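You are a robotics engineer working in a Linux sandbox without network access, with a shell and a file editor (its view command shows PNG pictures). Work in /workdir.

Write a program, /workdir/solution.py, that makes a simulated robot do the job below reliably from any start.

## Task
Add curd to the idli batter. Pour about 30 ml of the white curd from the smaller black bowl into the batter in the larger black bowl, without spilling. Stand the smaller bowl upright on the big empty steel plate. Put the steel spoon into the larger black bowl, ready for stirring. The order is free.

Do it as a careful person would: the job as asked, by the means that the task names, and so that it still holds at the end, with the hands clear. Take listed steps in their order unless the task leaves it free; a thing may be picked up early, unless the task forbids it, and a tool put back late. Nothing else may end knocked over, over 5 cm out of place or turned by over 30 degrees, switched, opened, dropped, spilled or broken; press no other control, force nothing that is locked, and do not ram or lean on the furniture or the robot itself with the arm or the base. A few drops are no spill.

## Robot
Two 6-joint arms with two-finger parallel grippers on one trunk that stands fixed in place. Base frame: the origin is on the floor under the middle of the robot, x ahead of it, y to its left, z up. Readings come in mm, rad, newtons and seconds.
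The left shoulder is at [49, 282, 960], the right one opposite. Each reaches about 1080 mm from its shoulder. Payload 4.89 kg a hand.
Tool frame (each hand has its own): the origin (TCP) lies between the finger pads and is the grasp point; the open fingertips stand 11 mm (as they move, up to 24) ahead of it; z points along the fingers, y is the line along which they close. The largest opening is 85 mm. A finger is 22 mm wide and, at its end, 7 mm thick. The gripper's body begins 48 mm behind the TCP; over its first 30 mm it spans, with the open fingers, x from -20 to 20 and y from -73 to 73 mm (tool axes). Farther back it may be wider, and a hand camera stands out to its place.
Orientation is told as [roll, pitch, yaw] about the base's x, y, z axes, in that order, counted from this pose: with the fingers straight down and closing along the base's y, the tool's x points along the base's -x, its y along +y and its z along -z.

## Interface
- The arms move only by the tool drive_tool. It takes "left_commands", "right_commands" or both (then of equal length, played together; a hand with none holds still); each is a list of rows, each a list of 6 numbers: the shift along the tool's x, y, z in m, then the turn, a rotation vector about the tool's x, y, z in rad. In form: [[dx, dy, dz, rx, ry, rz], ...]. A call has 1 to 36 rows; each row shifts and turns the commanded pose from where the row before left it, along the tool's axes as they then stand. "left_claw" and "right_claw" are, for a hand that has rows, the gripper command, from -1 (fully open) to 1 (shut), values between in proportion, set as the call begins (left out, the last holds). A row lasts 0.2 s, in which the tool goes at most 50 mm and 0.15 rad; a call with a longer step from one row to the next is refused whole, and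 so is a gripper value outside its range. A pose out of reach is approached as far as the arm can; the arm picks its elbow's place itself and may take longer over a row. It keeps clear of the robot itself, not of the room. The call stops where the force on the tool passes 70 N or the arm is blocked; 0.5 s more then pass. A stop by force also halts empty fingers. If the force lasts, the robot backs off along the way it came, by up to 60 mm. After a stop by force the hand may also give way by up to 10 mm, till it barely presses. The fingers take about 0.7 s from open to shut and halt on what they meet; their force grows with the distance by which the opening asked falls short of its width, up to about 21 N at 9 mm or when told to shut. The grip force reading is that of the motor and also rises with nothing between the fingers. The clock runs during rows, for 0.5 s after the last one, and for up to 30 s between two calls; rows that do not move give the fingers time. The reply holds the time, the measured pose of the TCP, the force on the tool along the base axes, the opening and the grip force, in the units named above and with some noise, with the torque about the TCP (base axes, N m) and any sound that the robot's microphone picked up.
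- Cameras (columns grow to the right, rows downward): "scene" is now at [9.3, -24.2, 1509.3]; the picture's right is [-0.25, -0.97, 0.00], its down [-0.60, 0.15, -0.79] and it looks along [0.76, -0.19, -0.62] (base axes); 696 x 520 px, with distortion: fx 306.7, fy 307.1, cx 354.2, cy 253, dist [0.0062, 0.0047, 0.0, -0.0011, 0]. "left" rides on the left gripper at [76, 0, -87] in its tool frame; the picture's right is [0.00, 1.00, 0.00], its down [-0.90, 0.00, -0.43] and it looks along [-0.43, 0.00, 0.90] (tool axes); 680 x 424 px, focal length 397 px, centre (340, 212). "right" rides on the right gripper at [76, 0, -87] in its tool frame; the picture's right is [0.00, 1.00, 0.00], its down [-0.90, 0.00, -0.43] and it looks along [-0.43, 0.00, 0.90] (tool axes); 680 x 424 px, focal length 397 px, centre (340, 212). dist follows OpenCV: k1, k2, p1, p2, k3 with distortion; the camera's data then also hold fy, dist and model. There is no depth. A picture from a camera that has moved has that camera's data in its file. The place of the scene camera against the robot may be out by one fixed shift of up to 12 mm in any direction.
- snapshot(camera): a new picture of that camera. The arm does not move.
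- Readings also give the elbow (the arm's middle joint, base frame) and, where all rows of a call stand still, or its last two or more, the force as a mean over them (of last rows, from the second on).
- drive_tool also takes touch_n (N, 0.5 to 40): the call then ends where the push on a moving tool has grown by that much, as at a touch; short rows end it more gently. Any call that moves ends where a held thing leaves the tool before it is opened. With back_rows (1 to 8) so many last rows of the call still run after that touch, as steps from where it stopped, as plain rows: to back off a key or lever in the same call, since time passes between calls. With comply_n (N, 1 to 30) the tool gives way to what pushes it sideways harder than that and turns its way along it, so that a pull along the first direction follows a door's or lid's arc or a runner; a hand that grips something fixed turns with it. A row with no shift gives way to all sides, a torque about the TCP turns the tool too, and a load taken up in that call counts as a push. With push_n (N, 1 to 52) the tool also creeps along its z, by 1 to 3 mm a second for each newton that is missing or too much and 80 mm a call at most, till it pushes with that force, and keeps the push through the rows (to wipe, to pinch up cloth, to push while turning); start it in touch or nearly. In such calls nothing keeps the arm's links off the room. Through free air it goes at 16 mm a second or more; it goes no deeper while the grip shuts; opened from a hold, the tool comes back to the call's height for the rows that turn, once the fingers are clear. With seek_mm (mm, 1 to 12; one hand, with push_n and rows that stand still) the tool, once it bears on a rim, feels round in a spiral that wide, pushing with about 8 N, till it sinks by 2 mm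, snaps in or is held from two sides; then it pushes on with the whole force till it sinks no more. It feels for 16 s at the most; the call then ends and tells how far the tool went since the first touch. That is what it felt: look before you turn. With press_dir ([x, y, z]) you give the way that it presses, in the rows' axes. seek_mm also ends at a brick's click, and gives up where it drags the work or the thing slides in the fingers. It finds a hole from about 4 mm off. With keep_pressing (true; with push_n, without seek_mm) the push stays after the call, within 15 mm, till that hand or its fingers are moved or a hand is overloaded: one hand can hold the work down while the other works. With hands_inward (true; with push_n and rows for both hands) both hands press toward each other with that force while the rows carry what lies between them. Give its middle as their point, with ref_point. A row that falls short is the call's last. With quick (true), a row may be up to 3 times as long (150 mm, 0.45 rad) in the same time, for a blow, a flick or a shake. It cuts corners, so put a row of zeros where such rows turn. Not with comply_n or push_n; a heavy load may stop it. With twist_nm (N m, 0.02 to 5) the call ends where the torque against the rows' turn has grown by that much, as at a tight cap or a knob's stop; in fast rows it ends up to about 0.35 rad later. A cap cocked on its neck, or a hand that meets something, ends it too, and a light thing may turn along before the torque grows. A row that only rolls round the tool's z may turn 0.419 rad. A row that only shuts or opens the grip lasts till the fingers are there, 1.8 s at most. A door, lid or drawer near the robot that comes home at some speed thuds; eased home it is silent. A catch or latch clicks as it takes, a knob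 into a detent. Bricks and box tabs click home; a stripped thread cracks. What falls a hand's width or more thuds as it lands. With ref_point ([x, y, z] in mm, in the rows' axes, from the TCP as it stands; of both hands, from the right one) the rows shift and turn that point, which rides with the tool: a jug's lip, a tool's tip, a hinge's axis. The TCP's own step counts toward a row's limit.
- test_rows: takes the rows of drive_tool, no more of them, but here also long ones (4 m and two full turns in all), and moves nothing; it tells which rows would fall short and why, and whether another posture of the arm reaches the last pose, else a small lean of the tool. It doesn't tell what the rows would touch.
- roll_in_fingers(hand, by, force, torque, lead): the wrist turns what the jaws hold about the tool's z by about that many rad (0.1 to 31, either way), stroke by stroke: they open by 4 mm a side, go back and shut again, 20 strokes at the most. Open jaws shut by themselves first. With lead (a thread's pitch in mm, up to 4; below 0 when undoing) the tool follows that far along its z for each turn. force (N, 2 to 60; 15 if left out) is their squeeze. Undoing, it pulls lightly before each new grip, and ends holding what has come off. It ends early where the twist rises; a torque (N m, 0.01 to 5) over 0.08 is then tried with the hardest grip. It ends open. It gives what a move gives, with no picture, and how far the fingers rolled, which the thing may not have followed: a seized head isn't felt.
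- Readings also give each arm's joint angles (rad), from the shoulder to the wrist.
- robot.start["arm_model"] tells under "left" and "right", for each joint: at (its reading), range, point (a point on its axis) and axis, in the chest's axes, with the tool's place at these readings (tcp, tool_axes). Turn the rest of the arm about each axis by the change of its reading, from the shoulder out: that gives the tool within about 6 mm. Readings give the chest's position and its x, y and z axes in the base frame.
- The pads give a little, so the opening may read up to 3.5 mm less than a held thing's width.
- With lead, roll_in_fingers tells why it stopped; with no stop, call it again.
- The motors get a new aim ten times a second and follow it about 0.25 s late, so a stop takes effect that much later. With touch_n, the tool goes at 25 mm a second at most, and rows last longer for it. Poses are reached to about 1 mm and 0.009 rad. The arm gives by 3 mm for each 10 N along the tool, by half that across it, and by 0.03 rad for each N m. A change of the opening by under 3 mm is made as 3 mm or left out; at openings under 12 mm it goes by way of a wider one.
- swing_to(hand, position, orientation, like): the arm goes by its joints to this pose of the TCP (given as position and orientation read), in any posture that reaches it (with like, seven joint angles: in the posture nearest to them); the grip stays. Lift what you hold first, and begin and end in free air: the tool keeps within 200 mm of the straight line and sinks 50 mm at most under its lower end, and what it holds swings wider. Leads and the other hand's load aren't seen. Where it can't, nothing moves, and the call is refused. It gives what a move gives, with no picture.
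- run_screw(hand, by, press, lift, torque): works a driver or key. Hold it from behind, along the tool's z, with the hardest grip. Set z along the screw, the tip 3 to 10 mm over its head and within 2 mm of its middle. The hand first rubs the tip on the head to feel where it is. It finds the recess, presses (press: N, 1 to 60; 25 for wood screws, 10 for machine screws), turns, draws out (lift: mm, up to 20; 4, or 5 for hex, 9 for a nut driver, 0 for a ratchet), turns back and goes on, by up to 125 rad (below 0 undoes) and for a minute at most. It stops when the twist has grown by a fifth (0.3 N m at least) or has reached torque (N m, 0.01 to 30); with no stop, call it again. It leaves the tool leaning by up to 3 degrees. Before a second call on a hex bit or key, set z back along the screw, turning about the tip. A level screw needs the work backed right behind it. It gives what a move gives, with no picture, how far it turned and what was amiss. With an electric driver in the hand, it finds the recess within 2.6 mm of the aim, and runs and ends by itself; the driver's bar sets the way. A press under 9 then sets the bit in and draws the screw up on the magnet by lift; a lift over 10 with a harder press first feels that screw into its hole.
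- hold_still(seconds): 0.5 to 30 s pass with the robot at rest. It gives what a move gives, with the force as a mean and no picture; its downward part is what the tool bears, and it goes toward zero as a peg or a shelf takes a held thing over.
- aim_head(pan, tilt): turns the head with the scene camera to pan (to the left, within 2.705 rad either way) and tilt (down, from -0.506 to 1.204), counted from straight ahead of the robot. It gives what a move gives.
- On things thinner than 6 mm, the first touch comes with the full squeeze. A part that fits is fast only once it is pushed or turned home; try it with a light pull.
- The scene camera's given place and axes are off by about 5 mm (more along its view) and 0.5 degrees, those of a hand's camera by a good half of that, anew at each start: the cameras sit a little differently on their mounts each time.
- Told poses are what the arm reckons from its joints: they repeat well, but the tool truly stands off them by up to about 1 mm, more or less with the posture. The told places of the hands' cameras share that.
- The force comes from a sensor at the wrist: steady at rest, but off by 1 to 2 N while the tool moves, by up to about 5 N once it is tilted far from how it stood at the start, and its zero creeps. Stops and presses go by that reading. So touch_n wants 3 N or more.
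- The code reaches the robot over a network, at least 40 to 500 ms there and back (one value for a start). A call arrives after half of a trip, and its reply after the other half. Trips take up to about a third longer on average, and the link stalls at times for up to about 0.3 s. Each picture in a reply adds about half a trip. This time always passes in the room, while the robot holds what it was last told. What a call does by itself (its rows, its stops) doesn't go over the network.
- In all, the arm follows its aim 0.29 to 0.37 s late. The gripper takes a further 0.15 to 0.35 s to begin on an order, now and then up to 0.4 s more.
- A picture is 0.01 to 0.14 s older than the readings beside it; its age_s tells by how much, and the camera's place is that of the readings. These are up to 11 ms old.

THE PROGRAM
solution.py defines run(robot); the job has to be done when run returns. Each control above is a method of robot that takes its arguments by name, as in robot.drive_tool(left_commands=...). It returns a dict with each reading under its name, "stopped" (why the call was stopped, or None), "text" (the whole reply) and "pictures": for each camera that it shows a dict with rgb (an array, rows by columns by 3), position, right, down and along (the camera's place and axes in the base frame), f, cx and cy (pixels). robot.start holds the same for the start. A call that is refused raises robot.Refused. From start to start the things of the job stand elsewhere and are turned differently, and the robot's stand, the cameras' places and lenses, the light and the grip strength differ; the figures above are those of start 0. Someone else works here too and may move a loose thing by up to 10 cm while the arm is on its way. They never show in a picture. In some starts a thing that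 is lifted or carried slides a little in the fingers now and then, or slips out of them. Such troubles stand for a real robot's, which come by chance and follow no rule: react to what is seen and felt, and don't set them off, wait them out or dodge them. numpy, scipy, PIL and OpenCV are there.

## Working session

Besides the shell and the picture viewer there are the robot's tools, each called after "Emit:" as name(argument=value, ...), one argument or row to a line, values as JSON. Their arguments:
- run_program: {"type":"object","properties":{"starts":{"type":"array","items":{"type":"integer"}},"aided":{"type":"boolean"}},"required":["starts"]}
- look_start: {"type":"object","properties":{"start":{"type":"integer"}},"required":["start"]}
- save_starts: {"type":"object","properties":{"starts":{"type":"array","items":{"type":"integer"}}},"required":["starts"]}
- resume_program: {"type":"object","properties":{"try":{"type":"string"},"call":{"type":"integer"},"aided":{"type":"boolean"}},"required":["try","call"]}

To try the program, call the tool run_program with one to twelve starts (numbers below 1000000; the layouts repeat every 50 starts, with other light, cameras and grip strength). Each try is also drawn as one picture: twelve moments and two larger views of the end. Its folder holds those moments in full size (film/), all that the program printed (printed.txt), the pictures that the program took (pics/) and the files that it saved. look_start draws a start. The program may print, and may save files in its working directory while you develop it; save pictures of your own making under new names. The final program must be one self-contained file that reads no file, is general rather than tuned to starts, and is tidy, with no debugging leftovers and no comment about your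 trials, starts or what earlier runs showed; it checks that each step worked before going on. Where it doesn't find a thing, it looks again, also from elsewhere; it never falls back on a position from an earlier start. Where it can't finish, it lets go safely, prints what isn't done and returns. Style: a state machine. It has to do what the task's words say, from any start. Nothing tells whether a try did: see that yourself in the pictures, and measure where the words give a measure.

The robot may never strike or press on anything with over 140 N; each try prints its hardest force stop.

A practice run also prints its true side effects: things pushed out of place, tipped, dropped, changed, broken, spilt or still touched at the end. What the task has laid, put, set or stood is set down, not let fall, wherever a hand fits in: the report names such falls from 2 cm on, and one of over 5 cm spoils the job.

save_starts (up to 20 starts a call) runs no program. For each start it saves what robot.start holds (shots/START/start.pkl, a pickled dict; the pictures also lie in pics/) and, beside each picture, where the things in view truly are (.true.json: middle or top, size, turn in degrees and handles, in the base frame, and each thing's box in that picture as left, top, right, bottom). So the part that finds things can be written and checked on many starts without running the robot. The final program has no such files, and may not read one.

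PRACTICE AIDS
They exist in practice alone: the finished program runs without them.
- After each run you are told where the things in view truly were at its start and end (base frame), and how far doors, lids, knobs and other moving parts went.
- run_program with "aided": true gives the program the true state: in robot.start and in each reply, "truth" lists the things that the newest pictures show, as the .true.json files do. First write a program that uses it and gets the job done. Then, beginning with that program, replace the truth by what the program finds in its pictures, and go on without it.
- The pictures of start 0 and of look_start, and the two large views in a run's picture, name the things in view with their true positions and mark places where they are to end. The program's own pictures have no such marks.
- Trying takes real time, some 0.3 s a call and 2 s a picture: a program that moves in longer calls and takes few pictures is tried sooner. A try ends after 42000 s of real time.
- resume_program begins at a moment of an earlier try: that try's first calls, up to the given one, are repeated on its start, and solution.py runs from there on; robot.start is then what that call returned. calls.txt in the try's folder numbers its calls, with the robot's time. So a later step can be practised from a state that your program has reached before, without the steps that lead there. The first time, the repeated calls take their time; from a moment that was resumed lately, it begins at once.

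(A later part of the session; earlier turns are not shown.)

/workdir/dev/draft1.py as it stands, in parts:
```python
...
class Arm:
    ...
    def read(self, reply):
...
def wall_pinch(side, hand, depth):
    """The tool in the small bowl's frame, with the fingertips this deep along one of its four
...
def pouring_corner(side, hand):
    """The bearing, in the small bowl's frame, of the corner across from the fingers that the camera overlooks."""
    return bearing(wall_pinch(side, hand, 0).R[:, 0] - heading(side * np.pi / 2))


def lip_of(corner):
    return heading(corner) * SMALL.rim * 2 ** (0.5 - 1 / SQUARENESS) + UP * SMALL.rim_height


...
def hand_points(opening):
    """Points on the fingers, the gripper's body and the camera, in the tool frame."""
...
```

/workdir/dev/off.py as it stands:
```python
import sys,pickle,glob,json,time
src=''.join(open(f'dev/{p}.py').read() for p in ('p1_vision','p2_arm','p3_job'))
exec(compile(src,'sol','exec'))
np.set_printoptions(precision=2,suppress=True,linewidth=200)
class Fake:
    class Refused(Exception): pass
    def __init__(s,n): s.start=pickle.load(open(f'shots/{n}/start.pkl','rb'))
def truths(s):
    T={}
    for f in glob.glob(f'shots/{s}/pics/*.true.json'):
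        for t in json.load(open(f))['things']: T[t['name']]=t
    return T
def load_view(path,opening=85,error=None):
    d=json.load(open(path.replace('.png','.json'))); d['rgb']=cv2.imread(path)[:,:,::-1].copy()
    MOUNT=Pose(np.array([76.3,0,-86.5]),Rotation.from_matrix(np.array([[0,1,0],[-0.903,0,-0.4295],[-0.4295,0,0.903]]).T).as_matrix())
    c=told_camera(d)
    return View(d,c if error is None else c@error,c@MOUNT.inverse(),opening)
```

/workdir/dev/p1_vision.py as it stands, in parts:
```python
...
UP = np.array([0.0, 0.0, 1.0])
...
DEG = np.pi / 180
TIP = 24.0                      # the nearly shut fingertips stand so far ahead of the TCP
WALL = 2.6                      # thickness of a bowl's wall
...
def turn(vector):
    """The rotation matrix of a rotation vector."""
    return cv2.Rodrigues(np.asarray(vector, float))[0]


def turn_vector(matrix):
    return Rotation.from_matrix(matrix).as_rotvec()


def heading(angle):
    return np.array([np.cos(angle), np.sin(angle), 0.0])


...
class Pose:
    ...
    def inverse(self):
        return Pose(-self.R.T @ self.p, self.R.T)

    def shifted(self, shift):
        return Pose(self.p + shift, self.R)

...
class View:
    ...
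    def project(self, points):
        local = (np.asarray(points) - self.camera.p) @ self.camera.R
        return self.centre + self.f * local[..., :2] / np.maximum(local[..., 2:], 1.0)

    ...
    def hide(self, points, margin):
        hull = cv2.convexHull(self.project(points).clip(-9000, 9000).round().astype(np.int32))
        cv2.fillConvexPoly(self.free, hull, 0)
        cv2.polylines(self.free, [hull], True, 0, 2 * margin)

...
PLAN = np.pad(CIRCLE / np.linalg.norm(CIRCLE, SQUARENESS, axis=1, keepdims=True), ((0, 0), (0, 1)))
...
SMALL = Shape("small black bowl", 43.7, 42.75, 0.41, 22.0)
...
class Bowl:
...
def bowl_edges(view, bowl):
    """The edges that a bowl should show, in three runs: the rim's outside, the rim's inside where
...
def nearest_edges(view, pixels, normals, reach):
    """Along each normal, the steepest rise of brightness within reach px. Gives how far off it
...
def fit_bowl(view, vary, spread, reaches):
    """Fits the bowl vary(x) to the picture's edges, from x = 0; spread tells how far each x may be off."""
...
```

```bash
cd /workdir && cat > dev/t_held2.py <<'E'
exec(open('dev/off.py').read())
def agree(view,bowl):
    pixels,normals,in_sight=bowl_edges(view,bowl)
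    offset,clear,free=nearest_edges(view,pixels,normals,3)
    return (in_sight*clear*free*np.exp(-(offset/1.5)**2)).sum()
def show(run,pinch,nums,level,wetfrom,depth0,err,hand=None):
    held=wall_pinch(*pinch,depth0).inverse()
    for n in nums:
        view=load_view(f'runs/{run}/pics/{n:03d}_left.png',3.6,err)
        tilt=np.degrees(np.arccos((view.tool@held).R[2,2])); wet=n>=wetfrom
        lv=level if not wet and tilt<10 else None
        if wet:
            rim=PLAN*SMALL.rim+UP*SMALL.rim_height; near=np.linalg.norm(rim-lip_of(pouring_corner(*pinch)),axis=1)<24; view.hide((view.tool@held)(rim[near]),18)
        slides=np.arange(0,11,1.0); t0=time.time()
        sc=np.array([agree(view,Bowl(SMALL,view.tool@held.shifted(UP*s),lv)) for s in slides])
        k=sc.argmax(); s=slides[k] if sc[k]>1.15*sc[0]+2 else 0
        held=held.shifted(UP*s); extra=''
        if lv is not None:
            tips=UP*(TIP-6); start=held
            def slid(x):
                spin=turn(x[3:]); return Bowl(SMALL,view.tool@Pose(tips-spin@tips+x[:3],spin)@start,lv)
            b=fit_bowl(view,slid,(2,0.5,2,0.015,0.04,0.005),(10,6,3,2,2)); held=view.tool.inverse()@b.pose; extra=f'n {b.rim_found}+{b.level_found} m {b.match:.2f}'
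        q=held(heading(pinch[0]*np.pi/2)*SMALL.rim+UP*SMALL.rim_height)
        print(n,f'tilt {tilt:.0f}',sc.round().astype(int),f's {s} d {TIP-q[2]+WALL/2:.1f} x {q[0]:.1f}',turn_vector(held.R@wall_pinch(*pinch,0).R)/DEG,extra,f'{time.time()-t0:.2f}')
e=Pose(np.array([-2.94,-2.42,0.94]),turn(np.array([1.48,-3.17,0.67])/1000))
show('010_start10',(2,1),(20,23,27,38,41,45,49,52,57,61,65,76,94,108,195,202),29.0,41,14,e)
print(); show('013_start3',(2,1),(21,68,75,134,141,196,203),27.8,75,15.5,None)
print(); show('013_start4',(2,1),(22,68,75,135,142,198,205),29.9,75,13.3,None)
print(); show('008_start10',(2,1),(9,16,20,26,32,38,42,45,52),29,26,12,e)
E
python dev/t_held2.py; grep -E "^(shut|lift|over|tilt 15|back|down)" runs/006*/printed.txt | sed 's/\[[^]]*\] \[[^]]*\] None//' | cut -c1-110
```

```text
20 tilt 0 [21 11  7  6  5  4  3  3  3  4  3] s 0 d 14.3 x 0.1 [ 0.71  0.66 -0.07] n 35+27 m 0.72 0.02
23 tilt 0 [14 12 14 34 72 56 23 11  7  6  5] s 4.0 d 9.7 x -0.1 [ 0.81  0.33 -0.08] n 50+38 m 0.99 0.02
27 tilt 28 [50 38 17  9  5  3  2  2  2  2  1] s 0 d 9.7 x -0.1 [ 0.81  0.33 -0.08]  0.01
38 tilt 41 [43 42 19  8  4  3  2  2  3  6  6] s 0 d 9.7 x -0.1 [ 0.81  0.33 -0.08]  0.01
41 tilt 44 [25 23 10  3  1  1  0  0  2  4  3] s 0 d 9.7 x -0.1 [ 0.81  0.33 -0.08]  0.01
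45 tilt 49 [24 19 11  3  1  1  0  1  2  1  1] s 0 d 9.7 x -0.1 [ 0.81  0.33 -0.08]  0.01
49 tilt 53 [18 17 10  3  2  2  1  0  1  3  2] s 0 d 9.7 x -0.1 [ 0.81  0.33 -0.08]  0.01
52 tilt 57 [19 14  9  4  1  2  1  1  3  4  3] s 0 d 9.7 x -0.1 [ 0.81  0.33 -0.08]  0.01
57 tilt 1 [22  8  3  1  1  0  0  0  0  0  0] s 0 d 9.7 x -0.1 [ 0.81  0.33 -0.08]  0.01
61 tilt 53 [ 1  1  2  3  6 10 18 18 11  6  4] s 7.0 d 2.7 x -0.1 [ 0.81  0.33 -0.08]  0.01
65 tilt 56 [17 10  5  5  4  5  4  3  2  1  2] s 0 d 2.7 x -0.1 [ 0.81  0.33 -0.08]  0.01
76 tilt 64 [14  8  4  3  3  5  4  1  1  2  3] s 0 d 2.7 x -0.1 [ 0.81  0.33 -0.08]  0.01
94 tilt 77 [6 5 9 8 2 0 0 0 0 1 0] s 0 d 2.7 x -0.1 [ 0.81  0.33 -0.08]  0.01
108 tilt 86 [3 0 0 0 0 0 0 0 1 1 1] s 0 d 2.7 x -0.1 [ 0.81  0.33 -0.08]  0.01
195 tilt 86 [0 0 0 0 0 1 2 2 1 0 1] s 0 d 2.7 x -0.1 [ 0.81  0.33 -0.08]  0.01
202 tilt 1 [12 10  7  4  2  1  0  0  1  3 10] s 0 d 2.7 x -0.1 [ 0.81  0.33 -0.08]  0.01

21 tilt 0 [17  7  5  4  3  3  2  2  2  2  2] s 0 d 14.6 x -3.9 [ 1.02 -0.18 -0.06] n 26+30 m 0.69 0.02
68 tilt 1 [58 57 25 12  7  6  4  4  5  5  4] s 0 d 12.6 x -4.4 [ 1.65 -0.28 -0.01] n 42+34 m 0.93 0.02
75 tilt 49 [18 19  9  1  1  0  0  1  2  3  2] s 0 d 12.6 x -4.4 [ 1.65 -0.28 -0.01]  0.01
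134 tilt 2 [17  3  1  0  0  0  0  1  0  0  0] s 0 d 12.6 x -4.4 [ 1.65 -0.28 -0.01]  0.01
141 tilt 55 [15 13  5  0  0  0  1  3  5  5  2] s 0 d 12.6 x -4.4 [ 1.65 -0.28 -0.01]  0.01
196 tilt 2 [27 11  3  1  0  0  0  0  0  0  0] s 0 d 12.6 x -4.4 [ 1.65 -0.28 -0.01]  0.01
203 tilt 61 [20 11 11  5  0  0  0  1  3  3  1] s 0 d 12.6 x -4.4 [ 1.65 -0.28 -0.01]  0.01

22 tilt 0 [1 1 3 6 6 5 5 4 4 3 3] s 4.0 d 13.3 x 1.1 [1.83 1.05 0.03] n 18+24 m 0.48 0.02
68 tilt 2 [39 60 48 19 10  7  6  5  4  5  5] s 1.0 d 12.5 x 0.7 [0.97 0.92 0.11] n 30+38 m 0.77 0.02
75 tilt 49 [12 10 10  3  1  0  2  2  1  2  2] s 0 d 12.5 x 0.7 [0.97 0.92 0.11]  0.01
135 tilt 1 [13  2  0  2  1  0  0  0  0  0  0] s 0 d 12.5 x 0.7 [0.97 0.92 0.11]  0.01
142 tilt 55 [11 10  3  0  0  0  1  2  1  2  1] s 0 d 12.5 x 0.7 [0.97 0.92 0.11]  0.01
198 tilt 1 [20 10  2  4  3  1  0  0  0  0  0] s 0 d 12.5 x 0.7 [0.97 0.92 0.11]  0.01
205 tilt 61 [13 12  5  1  0  0  0  0  1  2  2] s 0 d 12.5 x 0.7 [0.97 0.92 0.11]  0.01

9 tilt 1 [10  8  6  5  4  3  4  4  4  3  3] s 0 d 13.3 x -0.1 [ 1.1   0.36 -0.05] n 29+28 m 0.65 0.02
16 tilt 0 [64 43 16  9  6  4  4  3  4  4  4] s 0 d 13.0 x -0.1 [ 1.06  0.31 -0.03] n 38+28 m 0.74 0.02
20 tilt 40 [34 37 20  6  3  2  2  2  2  1  2] s 0 d 13.0 x -0.1 [ 1.06  0.31 -0.03]  0.01
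26 tilt 46 [19 25 14  3  1  0  0  0  0  1  2] s 1.0 d 12.0 x -0.1 [ 1.06  0.31 -0.03]  0.01
32 tilt 52 [19 13  4  1  0  0  0  2  4  4  2] s 0 d 12.0 x -0.1 [ 1.06  0.31 -0.03]  0.01
38 tilt 58 [14 10  4  1  0  0  1  1  2  2  1] s 0 d 12.0 x -0.1 [ 1.06  0.31 -0.03]  0.01
42 tilt 58 [13  8  2  1  0  0  0  2  2  2  1] s 0 d 12.0 x -0.1 [ 1.06  0.31 -0.03]  0.01
45 tilt 0 [17  9  2  1  0  0  0  0  0  0  0] s 0 d 12.0 x -0.1 [ 1.06  0.31 -0.03]  0.01
52 tilt 0 [11  7  3  1  1  0  0  0  0  0  0] s 0 d 12.0 x -0.1 [ 1.06  0.31 -0.03]  0.01
shut 15.5 [787.5 229.4 923.3] 3.6 24.2  ([835.0, 233.0, 890.0], -86.0, 0)
lift 17.9 [787.2 229.6 938.5] 3.6 24.3  ([835.0, 233.0, 905.0], -86.0, 0)
over 26.6 [615.1 184.8 981.9] 3.6 24.5  ([663.0, 189.0, 949.0], -86.0, 0)
back 72.8 [615.5 185.9 982.7] 3.6 24.0  ([665.0, 188.0, 942.0], -87.0, 3)
down 82.9 [787.  229.1 928.2] 3.6 24.0 [-0.2, 0.5, 1.2] [-0.11, 0.14, -0.06] stopped in row 3 (left hand): the
```

```bash
cd /workdir && cat > dev/t_h.py <<'E'
exec(open('dev/off.py').read())
ims=[]
for l,r in (('008_start10/pics/016','008_start10/pics/017'),('008_start10/pics/038','008_start10/pics/039')):
    L=load_view(f'runs/{l}_left.png',3.6); R=load_view(f'runs/{r}_right.png')
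    im=(R.rgb**0.6*255).astype(np.uint8).copy()
    for p in R.project(L.tool(hand_points(3.6))): cv2.circle(im,tuple(np.round(p).astype(int)),2,(255,0,0),-1)
    cv2.circle(im,tuple(np.round(R.project(L.camera.p)).astype(int)),3,(0,255,0),-1)
    ims.append(im)
cv2.imwrite('m.png',np.hstack(ims)[:,:,::-1])
E
python dev/t_h.py
```

```text
(no output)
```

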